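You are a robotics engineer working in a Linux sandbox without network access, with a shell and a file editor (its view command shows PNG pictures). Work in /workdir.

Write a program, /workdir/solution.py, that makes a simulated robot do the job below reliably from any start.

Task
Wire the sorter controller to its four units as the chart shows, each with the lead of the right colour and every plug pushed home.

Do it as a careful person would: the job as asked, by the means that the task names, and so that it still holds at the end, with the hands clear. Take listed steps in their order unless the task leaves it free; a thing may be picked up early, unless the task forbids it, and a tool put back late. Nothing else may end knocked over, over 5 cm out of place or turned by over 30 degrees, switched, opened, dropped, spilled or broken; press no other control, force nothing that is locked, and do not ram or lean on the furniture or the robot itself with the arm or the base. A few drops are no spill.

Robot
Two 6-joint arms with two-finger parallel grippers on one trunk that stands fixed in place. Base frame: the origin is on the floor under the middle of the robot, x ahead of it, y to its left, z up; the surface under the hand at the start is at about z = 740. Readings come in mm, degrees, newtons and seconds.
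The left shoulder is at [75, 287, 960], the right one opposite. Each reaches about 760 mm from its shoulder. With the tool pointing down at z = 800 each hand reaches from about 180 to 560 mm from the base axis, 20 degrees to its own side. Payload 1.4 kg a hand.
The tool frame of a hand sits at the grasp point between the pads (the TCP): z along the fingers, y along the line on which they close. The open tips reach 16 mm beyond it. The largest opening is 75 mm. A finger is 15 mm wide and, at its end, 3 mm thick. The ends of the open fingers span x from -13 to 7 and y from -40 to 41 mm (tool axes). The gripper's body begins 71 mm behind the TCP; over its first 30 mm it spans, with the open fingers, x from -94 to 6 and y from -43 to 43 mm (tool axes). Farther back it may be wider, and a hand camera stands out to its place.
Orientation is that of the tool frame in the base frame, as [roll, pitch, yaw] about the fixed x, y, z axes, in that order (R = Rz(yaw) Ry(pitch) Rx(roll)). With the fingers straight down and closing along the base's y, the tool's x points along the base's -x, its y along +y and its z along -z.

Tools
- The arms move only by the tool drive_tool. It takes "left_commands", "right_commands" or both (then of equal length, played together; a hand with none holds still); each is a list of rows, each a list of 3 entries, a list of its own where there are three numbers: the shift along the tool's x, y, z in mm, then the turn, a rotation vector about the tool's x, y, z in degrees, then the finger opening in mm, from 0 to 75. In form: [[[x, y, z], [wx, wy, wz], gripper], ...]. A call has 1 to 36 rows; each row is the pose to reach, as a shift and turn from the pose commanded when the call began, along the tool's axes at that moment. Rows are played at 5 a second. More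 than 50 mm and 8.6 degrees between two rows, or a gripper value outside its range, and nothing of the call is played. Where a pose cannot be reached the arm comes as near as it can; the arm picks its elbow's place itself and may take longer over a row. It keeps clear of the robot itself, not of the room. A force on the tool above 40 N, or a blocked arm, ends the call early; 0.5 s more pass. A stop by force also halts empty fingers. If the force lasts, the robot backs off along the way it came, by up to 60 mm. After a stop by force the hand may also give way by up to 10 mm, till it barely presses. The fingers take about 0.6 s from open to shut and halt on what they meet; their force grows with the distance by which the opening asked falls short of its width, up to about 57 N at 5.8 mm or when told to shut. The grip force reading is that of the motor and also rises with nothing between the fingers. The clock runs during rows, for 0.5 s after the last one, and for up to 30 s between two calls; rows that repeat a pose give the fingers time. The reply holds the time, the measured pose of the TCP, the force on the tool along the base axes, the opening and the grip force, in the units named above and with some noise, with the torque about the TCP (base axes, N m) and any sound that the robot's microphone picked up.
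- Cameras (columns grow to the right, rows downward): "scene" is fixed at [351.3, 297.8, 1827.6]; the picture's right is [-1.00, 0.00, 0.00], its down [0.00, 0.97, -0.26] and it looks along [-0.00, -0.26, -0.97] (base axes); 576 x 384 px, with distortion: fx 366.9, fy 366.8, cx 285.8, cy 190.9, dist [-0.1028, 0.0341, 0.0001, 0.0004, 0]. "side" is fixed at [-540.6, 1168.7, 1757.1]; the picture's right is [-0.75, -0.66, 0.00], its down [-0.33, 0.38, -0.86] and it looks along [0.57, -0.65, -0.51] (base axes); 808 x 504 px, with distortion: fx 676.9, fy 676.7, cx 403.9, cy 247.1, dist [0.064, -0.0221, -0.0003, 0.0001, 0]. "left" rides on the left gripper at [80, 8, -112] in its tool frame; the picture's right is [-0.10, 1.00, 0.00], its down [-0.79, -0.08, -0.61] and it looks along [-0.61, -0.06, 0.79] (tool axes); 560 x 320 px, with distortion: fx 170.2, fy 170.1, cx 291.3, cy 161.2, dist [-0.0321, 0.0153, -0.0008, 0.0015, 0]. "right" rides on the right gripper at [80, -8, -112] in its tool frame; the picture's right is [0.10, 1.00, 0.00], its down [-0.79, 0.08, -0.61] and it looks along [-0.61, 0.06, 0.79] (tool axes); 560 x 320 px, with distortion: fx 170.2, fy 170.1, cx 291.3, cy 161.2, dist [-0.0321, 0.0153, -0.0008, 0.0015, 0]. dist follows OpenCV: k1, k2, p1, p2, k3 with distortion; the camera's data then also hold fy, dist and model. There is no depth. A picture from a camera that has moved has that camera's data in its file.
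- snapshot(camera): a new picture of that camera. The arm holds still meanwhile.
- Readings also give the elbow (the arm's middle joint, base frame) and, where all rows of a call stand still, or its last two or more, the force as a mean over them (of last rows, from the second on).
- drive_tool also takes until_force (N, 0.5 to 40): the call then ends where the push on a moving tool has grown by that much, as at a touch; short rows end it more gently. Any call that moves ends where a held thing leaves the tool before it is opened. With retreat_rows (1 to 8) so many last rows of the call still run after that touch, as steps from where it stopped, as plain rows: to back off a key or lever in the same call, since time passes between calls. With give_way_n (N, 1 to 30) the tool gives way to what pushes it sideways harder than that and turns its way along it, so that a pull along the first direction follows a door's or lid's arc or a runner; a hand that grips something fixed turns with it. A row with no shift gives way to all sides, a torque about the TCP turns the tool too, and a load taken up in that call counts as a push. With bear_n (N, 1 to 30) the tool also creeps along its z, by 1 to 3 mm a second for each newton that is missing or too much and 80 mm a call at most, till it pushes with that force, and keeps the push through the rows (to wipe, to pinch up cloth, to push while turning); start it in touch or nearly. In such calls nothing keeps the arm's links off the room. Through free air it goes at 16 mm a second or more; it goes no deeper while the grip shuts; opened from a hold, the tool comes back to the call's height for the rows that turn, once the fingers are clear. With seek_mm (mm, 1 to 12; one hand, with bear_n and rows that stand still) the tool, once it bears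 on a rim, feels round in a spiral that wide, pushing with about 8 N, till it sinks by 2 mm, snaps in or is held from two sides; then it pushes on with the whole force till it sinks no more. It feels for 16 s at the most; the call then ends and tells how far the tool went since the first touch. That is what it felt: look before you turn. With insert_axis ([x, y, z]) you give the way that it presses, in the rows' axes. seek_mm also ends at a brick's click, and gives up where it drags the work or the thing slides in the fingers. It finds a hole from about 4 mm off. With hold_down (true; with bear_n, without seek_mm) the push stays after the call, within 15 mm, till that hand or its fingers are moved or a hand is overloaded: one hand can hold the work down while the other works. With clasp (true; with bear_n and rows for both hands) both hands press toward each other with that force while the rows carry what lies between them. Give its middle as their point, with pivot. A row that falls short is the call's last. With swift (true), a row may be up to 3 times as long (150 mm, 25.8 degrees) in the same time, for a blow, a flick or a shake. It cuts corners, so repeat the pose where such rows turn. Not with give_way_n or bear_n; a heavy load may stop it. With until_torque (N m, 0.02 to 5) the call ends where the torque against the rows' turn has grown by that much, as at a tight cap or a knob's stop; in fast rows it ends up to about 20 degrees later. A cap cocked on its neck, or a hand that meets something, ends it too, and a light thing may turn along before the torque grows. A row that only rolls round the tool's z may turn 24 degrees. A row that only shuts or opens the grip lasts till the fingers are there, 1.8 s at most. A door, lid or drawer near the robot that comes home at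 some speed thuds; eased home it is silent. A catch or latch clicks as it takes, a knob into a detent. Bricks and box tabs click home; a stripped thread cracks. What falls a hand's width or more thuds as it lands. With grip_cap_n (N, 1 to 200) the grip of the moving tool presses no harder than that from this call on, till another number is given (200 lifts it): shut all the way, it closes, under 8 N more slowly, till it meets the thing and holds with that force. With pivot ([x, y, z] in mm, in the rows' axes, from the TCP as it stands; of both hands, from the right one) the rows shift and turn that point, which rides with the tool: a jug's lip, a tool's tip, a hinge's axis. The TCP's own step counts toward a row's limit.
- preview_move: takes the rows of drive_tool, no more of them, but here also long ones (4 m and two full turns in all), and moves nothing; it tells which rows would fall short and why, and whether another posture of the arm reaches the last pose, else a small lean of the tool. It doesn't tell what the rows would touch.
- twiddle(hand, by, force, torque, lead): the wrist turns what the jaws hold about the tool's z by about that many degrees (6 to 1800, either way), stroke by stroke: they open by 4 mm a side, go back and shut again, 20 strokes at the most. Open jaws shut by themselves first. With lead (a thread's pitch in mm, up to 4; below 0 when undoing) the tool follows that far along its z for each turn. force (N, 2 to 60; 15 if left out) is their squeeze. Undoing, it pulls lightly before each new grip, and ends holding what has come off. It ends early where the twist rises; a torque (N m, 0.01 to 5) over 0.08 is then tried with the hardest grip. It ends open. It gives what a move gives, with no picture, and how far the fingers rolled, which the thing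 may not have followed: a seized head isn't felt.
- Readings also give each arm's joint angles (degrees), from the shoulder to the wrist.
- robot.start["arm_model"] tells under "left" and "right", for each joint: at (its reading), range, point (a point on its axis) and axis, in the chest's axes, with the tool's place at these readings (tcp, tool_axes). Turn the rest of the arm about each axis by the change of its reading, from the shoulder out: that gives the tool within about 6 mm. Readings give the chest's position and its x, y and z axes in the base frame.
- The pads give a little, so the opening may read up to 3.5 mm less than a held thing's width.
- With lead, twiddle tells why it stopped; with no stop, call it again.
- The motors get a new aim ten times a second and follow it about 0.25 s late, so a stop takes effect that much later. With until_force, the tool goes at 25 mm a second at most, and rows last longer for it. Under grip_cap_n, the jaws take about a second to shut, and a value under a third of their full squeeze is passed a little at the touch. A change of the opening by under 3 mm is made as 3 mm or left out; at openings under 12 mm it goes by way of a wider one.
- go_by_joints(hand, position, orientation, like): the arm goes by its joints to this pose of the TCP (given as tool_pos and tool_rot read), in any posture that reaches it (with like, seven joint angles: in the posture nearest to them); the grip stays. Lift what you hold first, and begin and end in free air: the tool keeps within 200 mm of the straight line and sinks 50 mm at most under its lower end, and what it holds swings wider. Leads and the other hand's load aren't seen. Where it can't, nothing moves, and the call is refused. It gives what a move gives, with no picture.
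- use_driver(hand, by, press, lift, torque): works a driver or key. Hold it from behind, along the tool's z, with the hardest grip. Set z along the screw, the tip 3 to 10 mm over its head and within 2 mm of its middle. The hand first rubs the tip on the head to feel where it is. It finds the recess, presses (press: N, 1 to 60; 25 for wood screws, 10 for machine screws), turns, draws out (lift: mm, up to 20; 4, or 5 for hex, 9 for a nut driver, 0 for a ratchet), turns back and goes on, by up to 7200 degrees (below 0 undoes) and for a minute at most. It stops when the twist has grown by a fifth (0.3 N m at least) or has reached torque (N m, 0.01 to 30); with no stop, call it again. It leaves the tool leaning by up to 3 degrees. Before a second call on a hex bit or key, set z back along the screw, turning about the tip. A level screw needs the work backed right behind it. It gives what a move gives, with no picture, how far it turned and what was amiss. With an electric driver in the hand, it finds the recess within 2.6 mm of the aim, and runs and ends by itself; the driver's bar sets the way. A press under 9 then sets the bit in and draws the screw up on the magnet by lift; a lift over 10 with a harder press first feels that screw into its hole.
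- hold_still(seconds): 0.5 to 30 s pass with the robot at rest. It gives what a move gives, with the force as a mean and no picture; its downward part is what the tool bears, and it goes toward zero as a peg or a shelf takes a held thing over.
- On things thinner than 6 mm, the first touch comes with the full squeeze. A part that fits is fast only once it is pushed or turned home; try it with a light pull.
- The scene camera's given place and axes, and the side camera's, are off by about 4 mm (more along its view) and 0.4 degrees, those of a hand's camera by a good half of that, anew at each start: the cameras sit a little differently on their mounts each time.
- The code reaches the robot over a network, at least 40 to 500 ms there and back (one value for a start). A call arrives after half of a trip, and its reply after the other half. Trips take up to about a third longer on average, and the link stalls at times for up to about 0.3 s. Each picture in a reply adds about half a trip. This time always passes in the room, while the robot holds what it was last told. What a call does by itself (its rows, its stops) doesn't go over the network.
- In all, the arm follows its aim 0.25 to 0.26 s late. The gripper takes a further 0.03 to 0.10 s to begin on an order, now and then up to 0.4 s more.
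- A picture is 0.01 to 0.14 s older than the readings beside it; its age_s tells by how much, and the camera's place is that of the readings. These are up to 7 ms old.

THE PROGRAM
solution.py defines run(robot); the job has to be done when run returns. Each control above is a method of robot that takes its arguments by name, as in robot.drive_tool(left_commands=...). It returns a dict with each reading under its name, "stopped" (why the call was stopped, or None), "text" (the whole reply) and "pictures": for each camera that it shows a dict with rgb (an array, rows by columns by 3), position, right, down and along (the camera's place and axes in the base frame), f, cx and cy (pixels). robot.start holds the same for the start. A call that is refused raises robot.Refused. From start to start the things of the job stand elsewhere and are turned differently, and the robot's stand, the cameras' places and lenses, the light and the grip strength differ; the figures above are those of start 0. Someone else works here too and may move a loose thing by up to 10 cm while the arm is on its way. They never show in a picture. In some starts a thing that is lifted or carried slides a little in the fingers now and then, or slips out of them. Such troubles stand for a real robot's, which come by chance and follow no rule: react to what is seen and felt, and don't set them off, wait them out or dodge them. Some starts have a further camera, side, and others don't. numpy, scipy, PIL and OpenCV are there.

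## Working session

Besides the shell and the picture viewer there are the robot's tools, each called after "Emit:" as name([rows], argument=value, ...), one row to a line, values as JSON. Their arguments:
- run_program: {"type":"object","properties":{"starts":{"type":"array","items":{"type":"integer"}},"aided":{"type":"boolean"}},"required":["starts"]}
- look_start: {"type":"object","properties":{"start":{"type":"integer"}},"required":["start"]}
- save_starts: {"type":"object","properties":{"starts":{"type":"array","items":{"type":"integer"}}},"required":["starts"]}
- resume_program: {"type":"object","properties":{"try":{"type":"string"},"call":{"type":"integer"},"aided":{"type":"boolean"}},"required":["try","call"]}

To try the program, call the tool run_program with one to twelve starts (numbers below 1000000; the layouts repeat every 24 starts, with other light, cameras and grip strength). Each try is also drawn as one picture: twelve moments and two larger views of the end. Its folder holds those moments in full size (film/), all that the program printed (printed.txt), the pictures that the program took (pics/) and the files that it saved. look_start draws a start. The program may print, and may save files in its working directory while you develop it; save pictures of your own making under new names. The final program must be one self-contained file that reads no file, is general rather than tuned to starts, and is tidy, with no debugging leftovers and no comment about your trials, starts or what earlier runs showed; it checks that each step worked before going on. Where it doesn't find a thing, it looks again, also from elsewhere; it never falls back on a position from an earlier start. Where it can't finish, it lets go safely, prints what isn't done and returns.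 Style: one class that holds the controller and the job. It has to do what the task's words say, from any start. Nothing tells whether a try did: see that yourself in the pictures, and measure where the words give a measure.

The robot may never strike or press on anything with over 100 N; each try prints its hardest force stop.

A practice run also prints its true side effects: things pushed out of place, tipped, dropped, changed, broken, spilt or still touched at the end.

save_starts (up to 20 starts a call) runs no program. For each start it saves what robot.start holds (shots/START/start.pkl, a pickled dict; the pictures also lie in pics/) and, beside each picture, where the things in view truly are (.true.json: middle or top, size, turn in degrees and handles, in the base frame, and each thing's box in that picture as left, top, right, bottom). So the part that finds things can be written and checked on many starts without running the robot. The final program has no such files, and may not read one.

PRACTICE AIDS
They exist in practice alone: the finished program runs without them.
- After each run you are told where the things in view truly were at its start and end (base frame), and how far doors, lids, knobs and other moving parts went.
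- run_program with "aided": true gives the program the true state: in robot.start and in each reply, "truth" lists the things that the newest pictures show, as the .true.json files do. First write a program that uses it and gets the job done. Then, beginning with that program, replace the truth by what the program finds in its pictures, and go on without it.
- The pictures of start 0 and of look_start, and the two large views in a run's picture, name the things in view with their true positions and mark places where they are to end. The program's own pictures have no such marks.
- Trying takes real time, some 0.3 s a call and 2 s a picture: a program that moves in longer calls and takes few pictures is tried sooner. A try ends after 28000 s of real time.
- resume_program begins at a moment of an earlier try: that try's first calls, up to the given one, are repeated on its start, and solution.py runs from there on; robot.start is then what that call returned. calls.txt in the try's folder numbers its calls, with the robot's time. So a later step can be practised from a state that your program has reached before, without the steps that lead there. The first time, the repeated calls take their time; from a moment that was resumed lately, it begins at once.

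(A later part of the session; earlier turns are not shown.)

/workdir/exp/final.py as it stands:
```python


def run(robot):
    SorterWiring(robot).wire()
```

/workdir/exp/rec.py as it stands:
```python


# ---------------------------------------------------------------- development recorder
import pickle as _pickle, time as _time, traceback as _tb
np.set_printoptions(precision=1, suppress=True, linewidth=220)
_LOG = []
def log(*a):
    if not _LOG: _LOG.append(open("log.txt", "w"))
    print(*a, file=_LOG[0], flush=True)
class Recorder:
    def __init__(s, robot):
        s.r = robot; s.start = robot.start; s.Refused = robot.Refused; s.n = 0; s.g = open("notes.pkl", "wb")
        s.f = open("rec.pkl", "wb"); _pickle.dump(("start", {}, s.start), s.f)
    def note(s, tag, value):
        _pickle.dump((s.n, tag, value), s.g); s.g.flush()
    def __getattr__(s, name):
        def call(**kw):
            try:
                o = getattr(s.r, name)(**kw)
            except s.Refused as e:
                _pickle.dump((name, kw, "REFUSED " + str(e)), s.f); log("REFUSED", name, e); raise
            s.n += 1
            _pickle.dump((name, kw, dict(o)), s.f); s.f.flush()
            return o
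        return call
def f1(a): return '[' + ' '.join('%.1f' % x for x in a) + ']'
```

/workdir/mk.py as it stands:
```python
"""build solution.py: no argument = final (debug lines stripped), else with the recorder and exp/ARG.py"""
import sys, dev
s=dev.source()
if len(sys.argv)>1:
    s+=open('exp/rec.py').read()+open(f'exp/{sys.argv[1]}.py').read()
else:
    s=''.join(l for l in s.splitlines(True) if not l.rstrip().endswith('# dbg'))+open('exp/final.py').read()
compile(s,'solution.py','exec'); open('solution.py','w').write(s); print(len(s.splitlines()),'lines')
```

```bash
cd /workdir && cat src/40_view.py src/50_plugs.py
```

```text
    # ------------------------------------------------------------------ pictures

    def take(self, camera):
        """A new picture; its pose is the camera's in the base frame as given."""
        picture = self.robot.snapshot(camera=camera)["pictures"][camera]
        pose = np.eye(4)
        axes = np.array([picture["right"], picture["down"], picture["along"]], float).T
        pose[:3, :3], pose[:3, 3] = Rotation.from_matrix(axes).as_matrix(), picture["position"]
        rgb = np.asarray(picture["rgb"], np.float32) / 255
        return SimpleNamespace(
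            pose=pose, rgb=rgb, tone=cv2.GaussianBlur(np.sqrt(rgb), (0, 0), 0.5),
            focus=np.array([picture["f"], picture.get("fy", picture["f"])]),
            centre=np.array([picture["cx"], picture["cy"]]),
            dist=np.array(picture.get("dist", np.zeros(5)), float),
            free=np.ones(rgb.shape[:2], np.float32), colours={})

    @staticmethod
    def project(view, points):
        """Pixels of points in the camera's frame; those far out of view go to -1000."""
        depth = np.maximum(points[..., 2], 1e-3)
        x, y = points[..., 0] / depth, points[..., 1] / depth
        k1, k2, p1, p2, k3 = view.dist
        r = np.minimum(x * x + y * y, 1e3)
        scale = 1 + r * (k1 + r * (k2 + r * k3))
        bent = np.stack([x * scale + 2 * p1 * x * y + p2 * (r + 2 * x * x),
                         y * scale + p1 * (r + 2 * y * y) + 2 * p2 * x * y], -1)
        seen = (points[..., 2] > 5) & (r < 2.5 * np.sum((view.centre / view.focus) ** 2))
        return np.where(seen[..., None], bent * view.focus + view.centre, -1000.0)

    def pixels(self, view, points):
        return self.project(view, self.apply(np.linalg.inv(view.pose), points))

    def on_plane(self, view, pixels, height):
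        """Where the rays through pixels meet a level plane, and how far away that is."""
        matrix = np.array([[view.focus[0], 0, view.centre[0]], [0, view.focus[1], view.centre[1]], [0, 0, 1]])
        flat = cv2.undistortPoints(np.float32(pixels).reshape(-1, 1, 2), matrix, view.dist).reshape(-1, 2)
        rays = np.c_[flat, np.ones(len(flat))] @ view.pose[:3, :3].T
        depth = (height - view.pose[2, 3]) / np.minimum(rays[:, 2], -0.02)
        return view.pose[:3, 3] + rays * depth[:, None], depth

    @staticmethod
    def sample(image, pixels, method=cv2.INTER_LINEAR):
        """The image's values at a list or a table of pixels; zero outside."""
        table = np.float32(pixels if pixels.ndim == 3 else pixels[:, None])
        if not table.size:
            return np.zeros(pixels.shape[:-1] + image.shape[2:], np.float32)
        values = cv2.remap(image, table[..., 0], table[..., 1], method)
        return values if pixels.ndim == 3 else values[:, 0]

    @staticmethod
    def paint(image, pixels, value):
        """Fills the convex hull of the pixels."""
        pixels = pixels[pixels[:, 0] > -999]
        if len(pixels) > 2:
            cv2.fillConvexPoly(image, cv2.convexHull(np.int32(np.round(pixels * 8))), value, cv2.LINE_8, 3)

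    def paint_solid(self, view, image, solid, value):
        self.paint(image, self.pixels(view, self.grid(*np.linspace(*solid, 5).T)), value)

    def sort_colours(self, view, bench):
        """Maps of how well each pixel fits each colour, given the bench's pixels."""
        plain = np.median(view.rgb[bench], axis=0)
        balanced = cv2.GaussianBlur(view.rgb / plain, (0, 0), 0.6).astype(np.float32)
        hue, saturation, value = cv2.split(cv2.cvtColor(balanced, cv2.COLOR_RGB2HSV))
        vivid = np.clip((saturation - 0.25) / 0.2, 0, 1) * np.clip((value - 0.08) / 0.1, 0, 1)
        for name, (middle, width) in self.HUES.items():
            view.colours[name] = vivid * np.clip((width - np.abs((hue - middle + 180) % 360 - 180)) / 4, 0, 1)
        view.brightness, view.pale = balanced.mean(2), np.clip((0.25 - saturation) / 0.1, 0, 1)
        view.colours["black"] = (1 - vivid) * np.clip((0.55 - value) / 0.2, 0, 1)
        view.colours["grey"] = (1 - vivid) * np.clip((0.95 - value) / 0.15, 0, 1)

    # ------------------------------------------------------------------ fitting outlines

    def solid_edges(self, solid, radius, eye, spacing):
        """Points, directions and weights along the visible edges of a rounded box."""
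        low, high = solid[0] + radius, solid[1] - radius
        found = []
        for axis, one, other in ((0, 1, 2), (1, 0, 2), (2, 0, 1)):
            count = max(3, int((high[axis] - low[axis]) / spacing))
            share, side_a, side_b = self.grid((np.arange(count) + 1) / (count + 1), (-1, 1), (-1, 1)).T
            along = np.eye(3)[axis]
            face_a, face_b = np.outer(side_a, np.eye(3)[one]), np.outer(side_b, np.eye(3)[other])
            points = (low + high) / 2 + (high - low) / 2 * (face_a + face_b + np.outer(2 * share - 1, along))
            sight = self.unit(eye - points)
            facing = np.sort([np.sum(sight * face_a, 1), np.sum(sight * face_b, 1)], axis=0)
            rim = self.unit(np.cross(sight, along))
            rim *= np.sign(np.sum(rim * (face_a + face_b), 1))[:, None]
            outline = facing[0] < 0.04
            points += radius * np.where(outline[:, None], rim, self.unit(face_a + face_b))
            shown = (facing[1] > 0.1) & (outline | (facing[0] > 0.15))
            found.append(np.c_[points, np.tile(along, (len(points), 1)), np.where(outline, 1.0, 0.4)][shown])
        return np.vstack(found)

    def row_edges(self, eye, reach):
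        """The boxes' visible edges; the sockets' rims too, once the search is narrow enough to tell them apart."""
        solids = self.row_solids()
        edges = np.vstack([self.solid_edges(solid, 3.2, eye, 6.0) for solid in solids])
        if reach < 2.6:
            turn = np.arange(8) * np.pi / 4
            ring = np.c_[0 * turn, 2.7 * np.cos(turn), 2.7 * np.sin(turn), 0 * turn, -np.sin(turn), np.cos(turn)]
            slot = [(0, y, z, 0, 1, 0) for y in (-3.7, 0, 3.7) for z in (-4, 4)]
            slot += [(0, y, z, 0, 0, 1) for y in (-6.1, 6.1) for z in (-2, 0, 2)]
            for colour, names in self.CHART.items():
                shape = ring if colour in self.ROUND else np.array(slot)
                for name in names:
                    placed = shape + (0, self.SOCKETS[name], self.SOCKET_Z, 0, 0, 0)
                    edges = np.vstack([edges, np.c_[placed, np.ones(len(shape))]])
        return edges[~self.behind(solids, eye, edges[:, :3])]

    def plug_edges(self, eye, _reach):
        low, high = self.body_solid()
        return self.solid_edges((low + 0.2, high - 0.2), 1.2, eye, 1.5)

    def find_edges(self, view, pixels, normals, reach):
        """Offset and strength of the best edge along each pixel's normal."""
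        offsets = np.arange(-reach - 1, reach + 1.01, 0.25)
        line = pixels[:, None] + offsets[:, None] * normals[:, None]
        aside = normals[:, None, ::-1] * (-1, 1)
        profile = sum(self.sample(view.tone, line + k * aside, cv2.INTER_CUBIC) for k in (-1, 0, 1)) / 3
        slope, offsets = np.linalg.norm(profile[:, 4:] - profile[:, :-4], axis=2), offsets[3:-3]
        before, middle, after = slope[:, :-2], slope[:, 1:-1], slope[:, 2:]
        merit = np.where((middle >= after) & (middle > before), middle * np.exp(-0.7 * (offsets / reach) ** 2), 0)
        best = np.arange(len(merit)), merit.argmax(1)
        bend = np.minimum(before[best] - 2 * middle[best] + after[best], -1e-9)
        fine = np.clip(0.125 * (before[best] - after[best]) / bend, -0.25, 0.25)
        return offsets[best[1]] + fine, np.where(merit[best] > 0, middle[best], 0)

    def fit(self, view, edges_of, placed, prior, reaches, free=None):
        """Refines a thing's pose in the camera's frame until its edges match the picture.

        The prior is the covariance of a twist in the thing's own frame. The result holds
        the new pose, the information gained, the share of edge points that agree and their number.
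        """
        free = view.free if free is None else free
        twist, gained, agree, count = np.zeros(6), np.zeros((6, 6)), 0.0, 0
        stiffness = np.linalg.inv(prior)
        for reach in reaches:
            pose = placed @ self.screw(twist)
            edges = edges_of(np.linalg.inv(pose)[:3, 3], reach)
            pixels = self.project(view, self.apply(pose, edges[:, :3]))
            shown = self.sample(free, pixels) > 0.99
            edges, pixels, count = edges[shown], pixels[shown], int(shown.sum())
            if count < 6:
                break
            points = edges[:, :3]
            along = self.unit(self.project(view, self.apply(pose, points + 0.1 * edges[:, 3:6])) - pixels)
            normals = along[:, ::-1] * (-1, 1)
            offsets, strength = self.find_edges(view, pixels, normals, reach)
            weights = edges[:, 6] * np.clip((strength - 0.015) / 0.06, 0, 1)
            motions = [1e-4 * np.cross(axis, points) for axis in np.eye(3)] + list(1e-4 * np.eye(3))
            slope = np.stack([np.sum((self.project(view, self.apply(pose, points + motion)) - pixels) * normals, 1)
                              for motion in motions], 1) / 1e-4
            step = np.zeros(6)
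            for _ in range(8):
                trust = weights / (1 + ((slope @ step - offsets) / (reach / 4)) ** 2) / (reach / 2) ** 2
                gained = slope.T @ (slope * trust[:, None])
                step = np.linalg.solve(gained + stiffness, slope.T @ (trust * offsets) - stiffness @ twist)
            twist = twist + step
            close = (np.abs(slope @ step - offsets) < 0.7) & (strength > 0.025)
            agree = np.sum(close * edges[:, 6]) / np.sum(edges[:, 6])
        return SimpleNamespace(pose=placed @ self.screw(twist), gained=gained, agree=agree, count=count)

    # ------------------------------------------------------------------ finding the row

    def row_scores(self, view, candidates):
        """How well the boxes' colours are met for each camera pose among the candidates."""
        eye, solids = np.mean([pose[:3, 3] for pose in candidates], axis=0), self.row_solids()
        inverse = np.linalg.inv(np.array(candidates))
        scores = np.zeros(len(candidates))
        for (low, high), box in zip(solids, self.BOXES):
            share = self.grid(*[np.linspace(0, 1, 4)] * 3)
            points = low + (high - low) * share[np.any((share == 0) | (share == 1), axis=1)]
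            points = points[~self.behind(solids, eye, points)]
            pixels = self.project(view, points @ inverse[:, :3, :3].transpose(0, 2, 1) + inverse[:, None, :3, 3])
            match = np.where(view.free > 0, view.colours[box[4]], 0.4).astype(np.float32)
            weight = 1.0 if box[4] in self.HUES else 0.4
            if len(points):
                scores += weight * self.sample(cv2.GaussianBlur(match, (0, 0), 1.0), pixels).mean(1)
        return scores

    def find_row(self, camera):
        """Places the row of boxes in the base frame from a fixed camera's picture."""
        view = self.take(camera)
        bench = np.zeros(view.free.shape, np.uint8)
        self.paint_solid(view, bench, (np.array([380, -450, self.BENCH_Z]), np.array([650, 450, self.BENCH_Z])), 1)
        self.sort_colours(view, bench > 0)
        best = np.array([500.0, 0, 0])
        for span, step in (((160, 240, 12), (10, 10, 4)), ((12, 12, 3), (3, 3, 1))):
            options = best + self.grid(*[np.arange(-a, a + 0.1, b) for a, b in zip(span, step)])
            scores = self.row_scores(view, [np.linalg.inv(self.pose((x, y, self.BENCH_Z), yaw)) @ view.pose
                                            for x, y, yaw in options])
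            best = options[scores.argmax()]
        row = self.pose((best[0], best[1], self.BENCH_Z), best[2])
        prior = np.diag([1e-4, 1e-4, 0.02, 6, 6, 0.01]) ** 2
        found = self.fit(view, self.row_edges, np.linalg.inv(view.pose) @ row, prior, (3, 3, 3))
        return view.pose @ found.pose, scores.max()

    def hand_view(self, hand):
        """A hand camera's picture with its place on the tool and the gripper masked out."""
        view = self.take(hand)
        view.on_tool = np.linalg.inv(self.read_pose(hand)) @ view.pose
        view.pose = self.tool(hand) @ view.on_tool
        to_camera = np.linalg.inv(view.on_tool)
        half = self.reading[hand + "_width"] / 2
        parts = [(self.FINGER + (0, half, 0)) * (1, side, 1) for side in (1, -1)]
        parts.append(self.grid((-90, 10), (-50, 50), (-130, -100, -58)))
        for part in parts:
            self.paint(view.free, self.project(view, self.apply(to_camera, part)), 0.0)
        view.unblocked = view.free.copy()
        view.free = cv2.erode(view.free, np.ones((7, 7)), borderValue=0.0)
        return view

    def bench_mask(self, view):
        bench = np.zeros(view.free.shape, np.uint8)
        for y in range(-600, 600, 50):
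            self.paint_solid(view, bench, (np.array([-200, y, 0]), np.array([90, y + 50, 0])), 1)
        for solid in self.row_solids():
            self.paint_solid(view, bench, solid, 0)
        return (bench > 0) & (view.free > 0)

    def look(self, hand):
        """A hand picture, matched to the row; the match also corrects the arm's readings."""
        arm, view = self.arms[hand], self.hand_view(hand)
        self.sort_colours(view, self.bench_mask(view))
        tcp = self.tool(hand)[:3, 3]
        kept = np.exp(-np.linalg.norm(tcp - arm.last_seen) / 100 - 0.05)
        fading = np.r_[np.ones(11), np.full(6, kept)]
        fresh = np.r_[np.zeros(11), np.radians([0.35] * 3), [1.0] * 3] ** 2 * (1 - kept ** 2)
        arm.error, arm.last_seen = arm.error * fading, tcp
        arm.doubt = arm.doubt * np.outer(fading, fading) + np.diag(fresh)
        terms = self.error_terms(hand, self.read_joints(hand))
        prior = terms @ arm.doubt @ terms.T
        guess = self.tool(hand) @ view.on_tool
        found = self.fit(view, self.row_edges, np.linalg.inv(guess), prior, (6, 4, 3, 2, 1.5))
        if found.agree < 0.76 and found.count > 60:
            found = self.search_row(view, guess, tcp, prior, found)
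        view.placed = found.agree > 0.56 and found.count > 40
        if view.placed:
            gain = arm.doubt @ terms.T @ np.linalg.inv(prior)
            left = np.linalg.inv(np.linalg.inv(prior) + found.gained)
            arm.doubt = arm.doubt - gain @ (prior - left) @ gain.T
            for _ in range(3):
                gap = np.linalg.inv(self.tool(hand) @ view.on_tool @ found.pose)
                arm.error = arm.error + gain @ np.r_[Rotation.from_matrix(gap[:3, :3]).as_rotvec(), gap[:3, 3]]
        view.pose = self.tool(hand) @ view.on_tool
        view.match = found  # dbg
        self.mark_white(view)
        self.mark_crossings(view)
        self.robot.note("look", (view.pose, self.tool(hand), found.agree, view.placed, list(self.seated)))  # dbg
        return view

    def search_row(self, view, guess, tcp, prior, best):
        """Looks for a better match of the row by trying turns of the hand about its wrist."""
        wrist = (guess[:3, 3] + tcp) / 2 + (0, 0, 60)
        turns = self.grid(*[np.arange(-8, 8.1, 1.0)] * 3)
        turns = Rotation.from_rotvec(turns, degrees=True).as_matrix()
        candidates = np.tile(guess, (len(turns), 1, 1))
        candidates[:, :3] = turns @ (self.pose(-wrist) @ guess)[:3]
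        candidates[:, :3, 3] += wrist
        swing = np.c_[np.eye(3), np.cross(wrist, np.eye(3))].T
        loose = prior + swing @ swing.T * 0.03 ** 2 + np.diag([0, 0, 0, 5, 5, 5]) ** 2
        for index in np.argsort(-self.row_scores(view, candidates))[:24:2]:
            found = self.fit(view, self.row_edges, np.linalg.inv(candidates[index]), loose, (8, 6, 4, 3, 2, 1.5))
            if found.agree > max(0.66, best.agree + 0.04):
                best = found
            if best.agree > 0.86:
                break
        return best

    # ------------------------------------------------------------------ finding plugs

    def mark_white(self, view):
        """Adds the map of white: what is pale and brighter than the bench around it."""
        view.boxes = np.zeros(view.free.shape, np.uint8)
        for number, solid in enumerate(self.row_solids(), 1):
            self.paint_solid(view, view.boxes, solid, number)
        view.boxes = cv2.dilate(view.boxes, np.ones((3, 3)))
        plain = view.free * (view.boxes == 0) * (view.pale > 0.5) * (view.brightness > 0.5)
        corner, cell, size = np.array([-330.0, -690.0]), 3.0, (150, 460)
        cells = corner + cell * self.grid(*map(np.arange, size))
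        cells = self.pixels(view, np.c_[cells, np.full(len(cells), 7.0)]).reshape(*size, 2)
        shade, known = self.sample(view.brightness, cells), self.sample(np.float32(plain), cells) > 0.99
        spread = [cv2.GaussianBlur(np.float32(layer), (0, 0), 8) + 1e-4 for layer in (shade * known, known)]
        shade = np.uint8(np.clip(np.where(known, shade, spread[0] / spread[1]) * 130, 0, 255))
        shade = np.float32(cv2.medianBlur(shade, 21)) / 130
        rows, columns = np.indices(view.free.shape)
        places, view.depth = self.on_plane(view, np.stack([columns, rows], -1), 7.0)
        view.places, view.depth = places.reshape(*rows.shape, 3), view.depth.reshape(rows.shape)
        ground = self.sample(shade, np.clip((view.places[..., :2] - corner) / cell, 0, np.subtract(size, 1))[..., ::-1])
        view.colours["white"] = np.float32(view.pale * np.clip((view.brightness / ground - 1.05) / 0.1, 0, 1))

    def mark_crossings(self, view):
        """Adds for each colour the map of the other leads, and lets it run on beneath them."""
        seen, view.others = {colour: view.colours[colour] for colour in self.CHART}, {}
        for colour, match in seen.items():
            others = np.max([seen[other] for other in seen if other != colour], axis=0) * (view.boxes == 0)
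            view.others[colour] = cv2.dilate(others, np.ones((3, 3))) * (1 - match)
            closed = cv2.morphologyEx(match, cv2.MORPH_CLOSE, cv2.getStructuringElement(cv2.MORPH_ELLIPSE, (13, 13)))
            view.colours[colour] = np.maximum(match, np.minimum(closed, view.others[colour]))

    def evidence(self, view, colour, place):
        """Two layers: 1 on a plug's colour, -1 off it and 0 where there is no telling; and what may hide it."""
        match = view.colours[colour]
        signs = (2 * match - 1) * view.unblocked
        same = [number for number, box in enumerate(self.BOXES, 1) if box[4] == colour]
        signs[np.isin(view.boxes, same)] = 0
        if place[0] > 0:
            signs[(view.boxes > 0) & (match < 0.5)] = 0
        return np.float32(np.dstack([signs, view.others[colour] * (1 - match) * view.unblocked]))

    def plug_template(self, view, colour, pose):
        """Weights for the evidence around a plug in that pose, and their upper left pixel."""
        def outline(points):
            return self.pixels(view, self.apply(pose, points))

        def taper(*rings):
            return outline([(x, r * np.cos(a), r * np.sin(a)) for x, r in rings for a in np.arange(8) * np.pi / 4])

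        low, high = self.body_solid()
        body = self.grid(*zip(low, high))
        around = outline(self.grid(*zip(low - (12, 4, 3), high + (7, 4, 3))))
        if around.min() < -999:
            return None, None
        corner = np.floor(around.min(0)) - 2
        layers = np.zeros(np.int32(around.max(0) - corner + 4)[::-1], np.uint8)
        parts = [(around, 1), (taper((-28, 4.5), (-48, 5.5)), 0), (taper((-28, 4.2), (-42, 2.8)), 2)]
        if colour == "white":
            parts += [(outline(body), 0), (outline(body[body[:, 2] > 0]), 2)]
        else:
            parts += [(outline(body), 2)]
        for pixels, layer in parts:
            self.paint(layers, pixels - corner, layer)
        inside, outside = layers == 2, layers == 1
        return np.float32(inside / max(1, inside.sum()) - outside / max(1, outside.sum())), corner

    def match_plug(self, view, signs, colour, middle, yaw, pitch):
        """Score and pose of the best place near the middle for a plug with these angles."""
        lean = np.radians(pitch)
        height = 14 * abs(np.sin(lean)) + 7 * np.cos(lean)
        centre = self.on_plane(view, self.pixels(view, middle[None]), height)[0][0]
        pose = self.pose(centre, yaw, pitch) @ self.pose((14, 0, 0))
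        template, corner = self.plug_template(view, colour, pose)
        if template is None or template.size > 90000:
            return -2.0, pose
        play = int(2 + 8 * view.focus[0] / np.linalg.norm(centre - view.pose[:3, 3]))
        window = np.indices(np.array(template.shape) + 2 * play)[::-1].transpose(1, 2, 0) + corner - play
        shown, hidden = cv2.split(self.sample(signs, window, cv2.INTER_NEAREST))
        excused = np.minimum(1.5 * cv2.matchTemplate(hidden, np.maximum(template, 0), cv2.TM_CCORR), 0.6)
        _, score, _, shift = cv2.minMaxLoc(cv2.matchTemplate(shown, template, cv2.TM_CCORR) + excused)
        pose[:3, 3] += self.on_plane(view, self.pixels(view, centre[None]) + shift - play, height)[0][0] - centre
        return score, pose

    def find_plugs(self, view, colour, near=None, within=60.0):
        """The plugs of a colour that lie on the bench in a picture, the likeliest first."""
        mask = (view.colours[colour] > 0.5) & (view.unblocked > 0)
        if colour in ("white", "blue"):
            mask &= view.boxes == 0
        mask = np.uint8(mask)
        for socket in set(self.CHART[colour]) & set(self.seated):
            low, high = self.apply(self.socket_pose(socket), [(-46, -11, -10), (0, 11, 10)])
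            self.paint_solid(view, mask, (low, high), 0)
        thickness = cv2.distanceTransform(mask, cv2.DIST_L2, 5) * view.depth / view.focus[0]
        x, y = view.places[..., 0], view.places[..., 1]
        bulky = cv2.distanceTransform(np.uint8(thickness < 14), cv2.DIST_L2, 5) * view.depth / view.focus[0] < 30
        beyond = x > np.where(np.abs(y) < 325, 88, 150)
        thickness[(x < -270) | beyond | (np.abs(y) > 505) | (view.depth > 480) | bulky] = 0
        if near is not None:
            thickness[np.hypot(x - near[0], y - near[1]) > within] = 0
        plugs = []
        while thickness.max() > (3.0 if colour == "white" else 3.8) and len(plugs) < 10:
            middle = view.places[np.unravel_index(thickness.argmax(), thickness.shape)]
            thickness[np.hypot(x - middle[0], y - middle[1]) < 16] = 0
            plugs.append(self.measure_plug(view, colour, middle))
        found = []
        for plug in sorted(plugs, key=lambda plug: -plug.score):
            if plug.score > 1.25 and all(self.apart(plug, other) > 24 for other in found):
                found.append(plug)
        return found

    def tail(self, view, colour, pose):
        """How much more of a lead shows behind a plug in that pose than before it."""
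        back, aside = self.grid(np.arange(18, 62, 3.0), np.linspace(-1, 1, 21)).T
        eye, shares = self.apply(np.linalg.inv(pose), view.pose[:3, 3]), []
        for way in (-1, 1):
            points = np.c_[way * back - 14, aside * (2 + 0.012 * (back - 18) ** 2), 0.08 * (18 - back)]
            open_to_view = ~self.behind([self.body_solid()], eye, points, -3.0)
            seen = self.sample(view.colours[colour], self.pixels(view, self.apply(pose, points))) * open_to_view
            shares.append(seen.reshape(-1, 21).max(1).sum() / max(4, open_to_view[10::21].sum()))
        return min(shares[0], 1.0) - min(shares[1], 1.0)

    def measure_plug(self, view, colour, middle):
        """Fits a plug lying on the bench to a patch of its colour."""
        signs = self.evidence(view, colour, middle)
        matches = [self.match_plug(view, signs, colour, middle, yaw, 0) for yaw in range(-180, 180, 15)]
        score, pose = max(matches, key=lambda match: match[0] + 0.4 * self.tail(view, colour, match[1])
                          + 0.08 * match[1][0, 0])
        for turns, pitches in (((-8, -4, 0, 4, 8), (0,)), ((-4, 0, 4), (0, 10, 20))):
            if score > 0.7:
                middle, yaw = self.apply(pose, (-14, 0, 0)), self.angles(pose)[0]
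                matches = [(*self.match_plug(view, signs, colour, middle, yaw + turn, pitch), pitch)
                           for turn in turns for pitch in pitches]
                score, pose, _ = max(matches, key=lambda match: match[0] - 0.004 * match[2])
        plug = SimpleNamespace(colour=colour, pose=pose, score=score + 0.3 * self.tail(view, colour, pose), view=view)
        if plug.score > 1.1:
            fitted, agree = self.refine(view, pose)
            plug.pose, plug.score = fitted if agree > 0.7 else pose, plug.score + 0.8 * (agree - 0.75)
        return plug

    def refine(self, view, pose):
        """A lying plug's pose after a fit of its edges, and how well they agree."""
        prior = np.diag([0.03, 0.03, 0.07, 2, 2, 0.5]) ** 2
        found = self.fit(view, self.plug_edges, np.linalg.inv(view.pose) @ pose, prior, (3, 2, 1.5))
        return view.pose @ found.pose, found.agree

    def attitudes(self, plug):
        """The poses with the nose or the tail in the air that would look like the plug in its picture."""
        middle, yaw = self.apply(plug.pose, (-14, 0, 0)), self.angles(plug.pose)[0]
        signs, poses = self.evidence(plug.view, plug.colour, middle), []
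        for pitch in (-30, -20, -10, 10, 20):
            matches = [self.match_plug(plug.view, signs, plug.colour, middle, yaw + turn, pitch)
                       for turn in range(-42, 43, 6)]
            poses += [self.refine(plug.view, pose)[0] for _, pose in sorted(matches, key=lambda match: -match[0])[:3]]
        return poses

    def apart(self, plug, other):
        return np.linalg.norm(self.apply(plug.pose, (-14, 0, 0)) - self.apply(other.pose, (-14, 0, 0)))
```

```bash
cd /workdir && python3 mk.py && python3 t_tidy.py; python3 mk.py job
```

```text
1639 lines
left 1258             return np.log(self.cross_edges(view, fit[0]) + 0.025).sum() + fit[1] - odds
unused __init__
local plug_edges {'_reach'}
size fit 33
1696 lines
```

Emit:
run_program(starts=[104,105,107,108,109,110,111,112,113,114,115,116], aided=true)

```text
start 104: the program ran to its end; ended at 561 s after 272 calls; force stops 0; side effects: none; picture: runs/052_start104/film.png
truly, at the start (base frame, mm): yellow lead middle [281.0, 267.0, 743.0]; yellow plug middle [377.0, 459.0, 747.0], turned -92.0 degrees; yellow plug middle [363.0, 69.0, 747.0], turned -92.0 degrees; red lead middle [443.0, 324.0, 743.0]; red plug middle [546.0, 444.0, 747.0], turned -107.0 degrees; red plug middle [459.0, 167.0, 747.0], turned -107.0 degrees; white lead middle [366.0, -167.0, 743.0]; white plug middle [456.0, 27.0, 747.0], turned -91.0 degrees; white plug middle [450.0, -363.0, 747.0], turned -91.0 degrees; blue lead middle [346.0, -54.0, 748.0]; blue plug middle [435.0, 77.0, 747.0], turned -102.0 degrees; blue plug middle [376.0, -207.0, 747.0], turned -102.0 degrees
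truly, at the end (base frame, mm): yellow lead middle [348.0, 211.0, 756.0]; yellow plug middle [475.0, 345.0, 778.0], turned -90.0 degrees; yellow plug middle [475.0, 80.0, 778.0], turned -89.0 degrees; red lead middle [393.0, 108.0, 768.0]; red plug middle [473.0, 239.0, 778.0], turned -88.0 degrees; red plug middle [474.0, -20.0, 778.0], turned -90.0 degrees; white lead middle [431.0, -27.0, 762.0]; white plug middle [474.0, 130.0, 778.0], turned -89.0 degrees; white plug middle [473.0, -130.0, 777.0], turned -89.0 degrees; blue lead middle [404.0, -109.0, 760.0]; blue plug middle [475.0, 30.0, 778.0], turned -90.0 degrees; blue plug middle [475.0, -235.0, 778.0], turned -90.0 degrees; bearing ball middle [397.0, -563.0, 761.0], turned -90.0 degrees; bearing ball middle [439.0, -563.0, 761.0], turned -90.0 degrees; bearing ball middle [397.0, -605.0, 761.0], turned -90.0 degrees; sorting cup middle [493.0, -485.0, 762.0], turned -90.0 degrees
All eight plugs are home.

start 105: the program ran to its end; ended at 455 s after 285 calls; force stops 0; side effects: none; picture: runs/052_start105/film.png
truly, at the start (base frame, mm): yellow lead middle [267.0, 246.0, 736.0]; yellow plug middle [391.0, 420.0, 747.0], turned -101.0 degrees; yellow plug middle [316.0, 36.0, 748.0], turned -102.0 degrees; red lead middle [379.0, 222.0, 743.0]; red plug middle [416.0, 375.0, 747.0], turned -80.0 degrees; red plug middle [465.0, 89.0, 747.0], turned -80.0 degrees; white lead middle [354.0, -214.0, 743.0]; white plug middle [429.0, -8.0, 747.0], turned -85.0 degrees; white plug middle [463.0, -396.0, 747.0], turned -85.0 degrees; blue lead middle [269.0, -158.0, 742.0]; blue plug middle [312.0, -6.0, 747.0], turned -82.0 degrees; blue plug middle [354.0, -293.0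, 747.0], turned -82.0 degrees; wiring chart middle [727.0, -71.0, 873.0], turned -97.0 degrees
truly, at the end (base frame, mm): yellow lead middle [348.0, 164.0, 755.0]; yellow plug middle [476.0, 295.0, 778.0], turned -90.0 degrees; yellow plug middle [475.0, 30.0, 778.0], turned -90.0 degrees; red lead middle [393.0, 60.0, 768.0]; red plug middle [474.0, 190.0, 778.0], turned -90.0 degrees; red plug middle [474.0, -70.0, 778.0], turned -90.0 degrees; white lead middle [348.0, -66.0, 756.0]; white plug middle [474.0, 80.0, 778.0], turned -90.0 degrees; white plug middle [474.0, -180.0, 778.0], turned -90.0 degrees; blue lead middle [400.0, -152.0, 758.0]; blue plug middle [475.0, -20.0, 778.0], turned -91.0 degrees; blue plug middle [475.0, -285.0, 778.0], turned -90.0 degrees; bearing ball middle [397.0, -613.0, 761.0], turned -90.0 degrees; sorting cup middle [493.0, -535.0, 762.0], turned -90.0 degrees; bearing ball middle [439.0, -613.0, 761.0], turned -90.0 degrees; bearing ball middle [397.0, -655.0, 761.0], turned -90.0 degrees
All eight plugs are home.

start 107: the program ran to its end; ended at 545 s after 347 calls; force stops 0; side effects: none; picture: runs/052_start107/film.png
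truly, at the start (base frame, mm): yellow lead middle [408.0, 293.0, 743.0]; yellow plug middle [548.0, 458.0, 747.0], turned -105.0 degrees; yellow plug middle [437.0, 84.0, 747.0], turned -103.0 degrees; red lead middle [313.0, 262.0, 743.0]; red plug middle [356.0, 413.0, 747.0], turned -82.0 degrees; red plug middle [396.0, 129.0, 747.0], turned -80.0 degrees; white lead middle [313.0, -185.0, 745.0]; white plug middle [392.0, -6.0, 747.0], turned -99.0 degrees; white plug middle [401.0, -366.0, 747.0], turned -80.0 degrees; blue lead middle [304.0, -95.0, 744.0]; blue plug middle [343.0, 48.0, 747.0], turned -89.0 degrees; blue plug middle [399.0, -206.0, 747.0], turned -66.0 degrees
truly, at the end (base frame, mm): yellow lead middle [357.0, 186.0, 757.0]; yellow plug middle [476.0, 345.0, 778.0], turned -90.0 degrees; yellow plug middle [475.0, 79.0, 778.0], turned -89.0 degrees; red lead middle [319.0, 43.0, 740.0]; red plug middle [228.0, 75.0, 624.0], turned 48.0 degrees; red plug middle [474.0, -20.0, 778.0], turned -91.0 degrees; white lead middle [390.0, -27.0, 756.0]; white plug middle [474.0, 130.0, 778.0], turned -90.0 degrees; white plug middle [474.0, -130.0, 778.0], turned -90.0 degrees; blue lead middle [399.0, -102.0, 759.0]; blue plug middle [475.0, 30.0, 778.0], turned -90.0 degrees; blue plug middle [475.0, -235.0, 778.0], turned -90.0 degrees; bearing ball middle [397.0, -563.0, 761.0], turned -90.0 degrees; bearing ball middle [439.0, -563.0, 761.0], turned -90.0 degrees; bearing ball middle [397.0, -605.0, 761.0], turned -90.0 degrees; bearing ball middle [439.0, -605.0, 761.0], turned -90.0 degrees
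Not plugged home: GATES

start 108: the program ran to its end; ended at 393 s after 239 calls; force stops 0; side effects: none; picture: runs/052_start108/film.png
truly, at the start (base frame, mm): yellow lead middle [305.0, 224.0, 717.0]; yellow plug middle [398.0, 406.0, 749.0], turned -92.0 degrees; yellow plug middle [382.0, 33.0, 749.0], turned -95.0 degrees; red lead middle [410.0, 169.0, 743.0]; red plug middle [439.0, 324.0, 747.0], turned -77.0 degrees; red plug middle [504.0, 41.0, 747.0], turned -77.0 degrees; white lead middle [338.0, -176.0, 743.0]; white plug middle [455.0, -2.0, 747.0], turned -102.0 degrees; white plug middle [398.0, -380.0, 747.0], turned -97.0 degrees; blue lead middle [421.0, -234.0, 743.0]; blue plug middle [482.0, -88.0, 747.0], turned -89.0 degrees; blue plug middle [489.0, -378.0, 747.0], turned -89.0 degrees
truly, at the end (base frame, mm): yellow lead middle [398.0, 160.0, 757.0]; yellow plug middle [526.0, 295.0, 778.0], turned -90.0 degrees; yellow plug middle [525.0, 30.0, 778.0], turned -89.0 degrees; red lead middle [447.0, 60.0, 759.0]; red plug middle [524.0, 190.0, 778.0], turned -91.0 degrees; red plug middle [523.0, -70.0, 778.0], turned -90.0 degrees; white lead middle [397.0, -49.0, 756.0]; white plug middle [524.0, 80.0, 778.0], turned -90.0 degrees; white plug middle [524.0, -180.0, 778.0], turned -90.0 degrees; blue lead middle [449.0, -153.0, 758.0]; blue plug middle [525.0, -20.0, 778.0], turned -90.0 degrees; blue plug middle [525.0, -285.0, 778.0], turned -89.0 degrees; bearing ball middle [447.0, -613.0, 761.0], turned -90.0 degrees; bearing ball middle [489.0, -613.0, 761.0], turned -90.0 degrees; bearing ball middle [447.0, -655.0, 761.0], turned -90.0 degrees; sorting cup middle [543.0, -535.0, 762.0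], turned -90.0 degrees
All eight plugs are home.

start 109: the program ran to its end; ended at 403 s after 260 calls; force stops 0; side effects: none; picture: runs/052_start109/film.png
truly, at the start (base frame, mm): yellow lead middle [364.0, 241.0, 744.0]; yellow plug middle [466.0, 428.0, 747.0], turned -94.0 degrees; yellow plug middle [445.0, 39.0, 747.0], turned -95.0 degrees; red lead middle [395.0, 250.0, 743.0]; red plug middle [515.0, 353.0, 747.0], turned -116.0 degrees; red plug middle [390.0, 97.0, 748.0], turned -111.0 degrees; white lead middle [296.0, -212.0, 743.0]; white plug middle [375.0, -14.0, 747.0], turned -88.0 degrees; white plug middle [392.0, -404.0, 747.0], turned -88.0 degrees; blue lead middle [327.0, -240.0, 743.0]; blue plug middle [350.0, -83.0, 747.0], turned -74.0 degrees; blue plug middle [428.0, -362.0, 747.0], turned -74.0 degrees
truly, at the end (base frame, mm): yellow lead middle [349.0, 161.0, 755.0]; yellow plug middle [475.0, 295.0, 778.0], turned -90.0 degrees; yellow plug middle [475.0, 30.0, 778.0], turned -90.0 degrees; red lead middle [397.0, 60.0, 759.0]; red plug middle [474.0, 190.0, 778.0], turned -90.0 degrees; red plug middle [474.0, -70.0, 778.0], turned -90.0 degrees; white lead middle [347.0, -48.0, 756.0]; white plug middle [474.0, 80.0, 778.0], turned -90.0 degrees; white plug middle [474.0, -180.0, 778.0], turned -91.0 degrees; blue lead middle [399.0, -153.0, 758.0]; blue plug middle [475.0, -20.0, 778.0], turned -90.0 degrees; blue plug middle [475.0, -285.0, 778.0], turned -90.0 degrees; bearing ball middle [397.0, -613.0, 761.0], turned -90.0 degrees; sorting cup middle [493.0, -535.0, 762.0], turned -90.0 degrees; bearing ball middle [439.0, -613.0, 761.0], turned -90.0 degrees; bearing ball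 middle [397.0, -655.0, 761.0], turned -90.0 degrees
All eight plugs are home.

start 110: the program ran to its end; ended at 466 s after 269 calls; force stops 0; side effects: none; picture: runs/052_start110/film.png
truly, at the start (base frame, mm): yellow lead middle [311.0, 210.0, 743.0]; yellow plug middle [384.0, 411.0, 747.0], turned -85.0 degrees; yellow plug middle [415.0, 22.0, 747.0], turned -85.0 degrees; red lead middle [468.0, 325.0, 743.0]; red plug middle [583.0, 432.0, 747.0], turned -114.0 degrees; red plug middle [466.0, 167.0, 747.0], turned -114.0 degrees; white lead middle [336.0, -221.0, 743.0]; white plug middle [443.0, -36.0, 747.0], turned -96.0 degrees; white plug middle [403.0, -424.0, 747.0], turned -96.0 degrees; blue lead middle [364.0, -241.0, 743.0]; blue plug middle [428.0, -96.0, 747.0], turned -90.0 degrees; blue plug middle [428.0, -386.0, 747.0], turned -90.0 degrees; wiring chart middle [712.0, -118.0, 873.0], turned -101.0 degrees
truly, at the end (base frame, mm): yellow lead middle [348.0, 165.0, 755.0]; yellow plug middle [476.0, 295.0, 778.0], turned -90.0 degrees; yellow plug middle [475.0, 30.0, 778.0], turned -90.0 degrees; red lead middle [393.0, 60.0, 767.0]; red plug middle [474.0, 190.0, 778.0], turned -90.0 degrees; red plug middle [473.0, -70.0, 778.0], turned -90.0 degrees; white lead middle [347.0, -55.0, 756.0]; white plug middle [474.0, 80.0, 778.0], turned -91.0 degrees; white plug middle [474.0, -180.0, 778.0], turned -90.0 degrees; blue lead middle [400.0, -153.0, 758.0]; blue plug middle [475.0, -20.0, 778.0], turned -90.0 degrees; blue plug middle [475.0, -285.0, 778.0], turned -90.0 degrees; bearing ball middle [397.0, -613.0, 761.0], turned -90.0 degrees; sorting cup middle [493.0, -535.0, 762.0], turned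 -90.0 degrees; bearing ball middle [439.0, -613.0, 761.0], turned -90.0 degrees; bearing ball middle [397.0, -655.0, 761.0], turned -90.0 degrees
All eight plugs are home.

start 111: the program ran to its end; ended at 551 s after 363 calls; force stops 0; side effects: none; picture: runs/052_start111/film.png
truly, at the start (base frame, mm): yellow lead middle [260.0, 245.0, 720.0]; yellow plug middle [369.0, 421.0, 747.0], turned -98.0 degrees; yellow plug middle [311.0, 32.0, 751.0], turned -113.0 degrees; red lead middle [336.0, 225.0, 743.0]; red plug middle [384.0, 376.0, 747.0], turned -84.0 degrees; red plug middle [414.0, 87.0, 747.0], turned -84.0 degrees; white lead middle [392.0, -161.0, 743.0]; white plug middle [457.0, 43.0, 747.0], turned -84.0 degrees; white plug middle [500.0, -345.0, 747.0], turned -84.0 degrees; blue lead middle [312.0, -173.0, 743.0]; blue plug middle [400.0, -41.0, 747.0], turned -100.0 degrees; blue plug middle [351.0, -327.0, 747.0], turned -100.0 degrees
truly, at the end (base frame, mm): yellow lead middle [348.0, 168.0, 756.0]; yellow plug middle [476.0, 295.0, 778.0], turned -90.0 degrees; yellow plug middle [475.0, 30.0, 778.0], turned -90.0 degrees; red lead middle [393.0, 60.0, 769.0]; red plug middle [474.0, 190.0, 778.0], turned -90.0 degrees; red plug middle [474.0, -70.0, 778.0], turned -90.0 degrees; white lead middle [347.0, -52.0, 755.0]; white plug middle [474.0, 80.0, 778.0], turned -91.0 degrees; white plug middle [473.0, -180.0, 778.0], turned -90.0 degrees; blue lead middle [399.0, -153.0, 758.0]; blue plug middle [475.0, -20.0, 778.0], turned -90.0 degrees; blue plug middle [475.0, -285.0, 778.0], turned -90.0 degrees; bearing ball middle [397.0, -613.0, 761.0], turned -90.0 degrees; sorting cup middle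 [493.0, -535.0, 762.0], turned -90.0 degrees; bearing ball middle [439.0, -613.0, 761.0], turned -90.0 degrees; bearing ball middle [397.0, -655.0, 761.0], turned -90.0 degrees
All eight plugs are home.

start 112: the program ran to its end; ended at 428 s after 255 calls; force stops 0; side effects: none; picture: runs/052_start112/film.png
truly, at the start (base frame, mm): yellow lead middle [347.0, 290.0, 743.0]; yellow plug middle [468.0, 467.0, 747.0], turned -100.0 degrees; yellow plug middle [403.0, 82.0, 747.0], turned -100.0 degrees; red lead middle [408.0, 210.0, 748.0]; red plug middle [470.0, 353.0, 747.0], turned -91.0 degrees; red plug middle [465.0, 63.0, 747.0], turned -91.0 degrees; white lead middle [374.0, -47.0, 743.0]; white plug middle [482.0, 137.0, 747.0], turned -96.0 degrees; white plug middle [439.0, -250.0, 747.0], turned -96.0 degrees; blue lead middle [453.0, -218.0, 743.0]; blue plug middle [501.0, -68.0, 747.0], turned -84.0 degrees; blue plug middle [530.0, -356.0, 747.0], turned -84.0 degrees
truly, at the end (base frame, mm): yellow lead middle [398.0, 210.0, 757.0]; yellow plug middle [526.0, 345.0, 778.0], turned -90.0 degrees; yellow plug middle [526.0, 80.0, 778.0], turned -90.0 degrees; red lead middle [489.0, 111.0, 784.0]; red plug middle [524.0, 240.0, 777.0], turned -90.0 degrees; red plug middle [523.0, -19.0, 778.0], turned -93.0 degrees; white lead middle [397.0, 0.0, 755.0]; white plug middle [524.0, 130.0, 778.0], turned -90.0 degrees; white plug middle [524.0, -130.0, 778.0], turned -90.0 degrees; blue lead middle [449.0, -103.0, 758.0]; blue plug middle [525.0, 30.0, 778.0], turned -90.0 degrees; blue plug middle [525.0, -235.0, 777.0], turned -90.0 degrees; bearing ball middle [447.0, -563.0, 761.0], turned -90.0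 degrees; bearing ball middle [447.0, -605.0, 761.0], turned -90.0 degrees; bearing ball middle [489.0, -563.0, 761.0], turned -90.0 degrees; sorting cup middle [543.0, -485.0, 762.0], turned -90.0 degrees
All eight plugs are home.

start 113: the program ran to its end; ended at 513 s after 329 calls; force stops 0; side effects: none; picture: runs/052_start113/film.png
truly, at the start (base frame, mm): yellow lead middle [370.0, 317.0, 743.0]; yellow plug middle [473.0, 503.0, 747.0], turned -94.0 degrees; yellow plug middle [441.0, 114.0, 747.0], turned -95.0 degrees; red lead middle [320.0, 243.0, 744.0]; red plug middle [442.0, 336.0, 747.0], turned -122.0 degrees; red plug middle [316.0, 89.0, 747.0], turned -112.0 degrees; white lead middle [315.0, -31.0, 743.0]; white plug middle [409.0, 165.0, 747.0], turned -96.0 degrees; white plug middle [372.0, -223.0, 747.0], turned -96.0 degrees; blue lead middle [358.0, -180.0, 743.0]; blue plug middle [377.0, -17.0, 747.0], turned -71.0 degrees; blue plug middle [473.0, -291.0, 747.0], turned -71.0 degrees
truly, at the end (base frame, mm): yellow lead middle [350.0, 269.0, 755.0]; yellow plug middle [476.0, 395.0, 778.0], turned -90.0 degrees; yellow plug middle [476.0, 130.0, 778.0], turned -90.0 degrees; red lead middle [393.0, 159.0, 764.0]; red plug middle [474.0, 290.0, 777.0], turned -90.0 degrees; red plug middle [473.0, 30.0, 777.0], turned -90.0 degrees; white lead middle [359.0, 19.0, 756.0]; white plug middle [474.0, 180.0, 778.0], turned -91.0 degrees; white plug middle [474.0, -80.0, 778.0], turned -90.0 degrees; blue lead middle [394.0, -57.0, 763.0]; blue plug middle [475.0, 80.0, 778.0], turned -90.0 degrees; blue plug middle [475.0, -185.0, 778.0], turned -90.0 degrees; bearing ball middle [397.0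, -513.0, 761.0], turned -90.0 degrees; bearing ball middle [397.0, -555.0, 761.0], turned -90.0 degrees; bearing ball middle [439.0, -513.0, 761.0], turned -90.0 degrees; bearing ball middle [439.0, -555.0, 761.0], turned -90.0 degrees
All eight plugs are home.

start 114: the program ran to its end; ended at 478 s after 295 calls; force stops 0; side effects: none; picture: runs/052_start114/film.png
truly, at the start (base frame, mm): yellow lead middle [330.0, 200.0, 743.0]; yellow plug middle [456.0, 373.0, 747.0], turned -102.0 degrees; yellow plug middle [378.0, -9.0, 747.0], turned -102.0 degrees; red lead middle [370.0, 182.0, 743.0]; red plug middle [435.0, 327.0, 747.0], turned -91.0 degrees; red plug middle [431.0, 37.0, 747.0], turned -91.0 degrees; white lead middle [424.0, -271.0, 745.0]; white plug middle [446.0, -47.0, 747.0], turned -73.0 degrees; white plug middle [562.0, -419.0, 747.0], turned -73.0 degrees; blue lead middle [367.0, -303.0, 743.0]; blue plug middle [370.0, -145.0, 747.0], turned -67.0 degrees; blue plug middle [483.0, -412.0, 747.0], turned -67.0 degrees; wiring chart middle [695.0, -36.0, 873.0], turned -85.0 degrees
truly, at the end (base frame, mm): yellow lead middle [353.0, 100.0, 756.0]; yellow plug middle [476.0, 245.0, 778.0], turned -90.0 degrees; yellow plug middle [475.0, -20.0, 778.0], turned -90.0 degrees; red lead middle [405.0, 15.0, 765.0]; red plug middle [474.0, 140.0, 778.0], turned -90.0 degrees; red plug middle [474.0, -120.0, 778.0], turned -90.0 degrees; white lead middle [415.0, -148.0, 749.0]; white plug middle [474.0, 30.0, 778.0], turned -90.0 degrees; white plug middle [439.0, -355.0, 748.0], turned -130.0 degrees; blue lead middle [395.0, -211.0, 755.0]; blue plug middle [475.0, -70.0, 778.0], turned -90.0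 degrees; blue plug middle [451.0, -326.0, 747.0], turned -62.0 degrees; sorting cup middle [493.0, -585.0, 762.0], turned -90.0 degrees; bearing ball middle [397.0, -663.0, 761.0], turned -90.0 degrees; bearing ball middle [439.0, -663.0, 761.0], turned -90.0 degrees; bearing ball middle [397.0, -705.0, 761.0], turned -90.0 degrees
Not plugged home: BELT, COUNTER

start 115: the program ran to its end; ended at 453 s after 296 calls; force stops 0; side effects: none; picture: runs/052_start115/film.png
truly, at the start (base frame, mm): yellow lead middle [363.0, 182.0, 743.0]; yellow plug middle [435.0, 384.0, 747.0], turned -85.0 degrees; yellow plug middle [468.0, -5.0, 747.0], turned -85.0 degrees; red lead middle [421.0, 200.0, 743.0]; red plug middle [477.0, 347.0, 747.0], turned -87.0 degrees; red plug middle [490.0, 58.0, 747.0], turned -87.0 degrees; white lead middle [329.0, -224.0, 741.0]; white plug middle [460.0, -56.0, 747.0], turned -104.0 degrees; white plug middle [366.0, -434.0, 747.0], turned -104.0 degrees; blue lead middle [461.0, -319.0, 743.0]; blue plug middle [463.0, -160.0, 747.0], turned -67.0 degrees; blue plug middle [577.0, -427.0, 747.0], turned -67.0 degrees; hand wheel middle [418.0, 735.0, 748.0], turned -90.0 degrees; scrap tray middle [608.0, 530.0, 755.0], turned -90.0 degrees
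truly, at the end (base frame, mm): yellow lead middle [398.0, 117.0, 755.0]; yellow plug middle [526.0, 245.0, 778.0], turned -90.0 degrees; yellow plug middle [525.0, -20.0, 778.0], turned -90.0 degrees; red lead middle [444.0, 10.0, 765.0]; red plug middle [524.0, 140.0, 778.0], turned -90.0 degrees; red plug middle [524.0, -120.0, 778.0], turned -90.0 degrees; white lead middle [398.0, -91.0, 756.0]; white plug middle [524.0, 30.0, 778.0], turned -90.0 degrees; white plug middle [523.0, -230.0, 778.0], turned -90.0 degrees; blue lead middle [449.0, -202.0, 760.0]; blue plug middle [525.0, -70.0, 778.0], turned -90.0 degrees; blue plug middle [525.0, -335.0, 778.0], turned -90.0 degrees; bearing ball middle [447.0, -663.0, 761.0], turned -90.0 degrees; sorting cup middle [543.0, -585.0, 762.0], turned -90.0 degrees; bearing ball middle [489.0, -663.0, 761.0], turned -90.0 degrees; bearing ball middle [447.0, -705.0, 761.0], turned -90.0 degrees
All eight plugs are home.

start 116: the program ran to its end; ended at 493 s after 253 calls; force stops 0; side effects: none; picture: runs/052_start116/film.png
truly, at the start (base frame, mm): yellow lead middle [335.0, 225.0, 743.0]; yellow plug middle [429.0, 418.0, 747.0], turned -91.0 degrees; yellow plug middle [419.0, 28.0, 747.0], turned -91.0 degrees; red lead middle [422.0, 160.0, 743.0]; red plug middle [455.0, 315.0, 747.0], turned -79.0 degrees; red plug middle [513.0, 30.0, 747.0], turned -78.0 degrees; white lead middle [362.0, -220.0, 743.0]; white plug middle [472.0, -37.0, 747.0], turned -97.0 degrees; white plug middle [426.0, -424.0, 747.0], turned -97.0 degrees; blue lead middle [375.0, -226.0, 743.0]; blue plug middle [438.0, -81.0, 747.0], turned -90.0 degrees; blue plug middle [440.0, -371.0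, 747.0], turned -90.0 degrees; bearing ball middle [447.0, -613.0, 761.0], turned -90.0 degrees; bearing ball middle [447.0, -655.0, 761.0], turned -90.0 degrees; bearing ball middle [489.0, -613.0, 761.0], turned -90.0 degrees; sorting cup middle [543.0, -535.0, 762.0], turned -90.0 degrees
truly, at the end (base frame, mm): yellow lead middle [398.0, 169.0, 754.0]; yellow plug middle [525.0, 295.0, 778.0], turned -90.0 degrees; yellow plug middle [525.0, 30.0, 778.0], turned -90.0 degrees; red lead middle [443.0, 59.0, 764.0]; red plug middle [524.0, 190.0, 778.0], turned -90.0 degrees; red plug middle [524.0, -70.0, 778.0], turned -90.0 degrees; white lead middle [449.0, -72.0, 759.0]; white plug middle [524.0, 80.0, 778.0], turned -90.0 degrees; white plug middle [524.0, -180.0, 778.0], turned -90.0 degrees; blue lead middle [449.0, -152.0, 758.0]; blue plug middle [525.0, -20.0, 778.0], turned -90.0 degrees; blue plug middle [526.0, -285.0, 778.0], turned -90.0 degrees; bearing ball middle [447.0, -613.0, 761.0], turned -90.0 degrees; bearing ball middle [489.0, -613.0, 761.0], turned -90.0 degrees; bearing ball middle [447.0, -655.0, 761.0], turned -90.0 degrees; sorting cup middle [543.0, -535.0, 762.0], turned -90.0 degrees
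All eight plugs are home.
```

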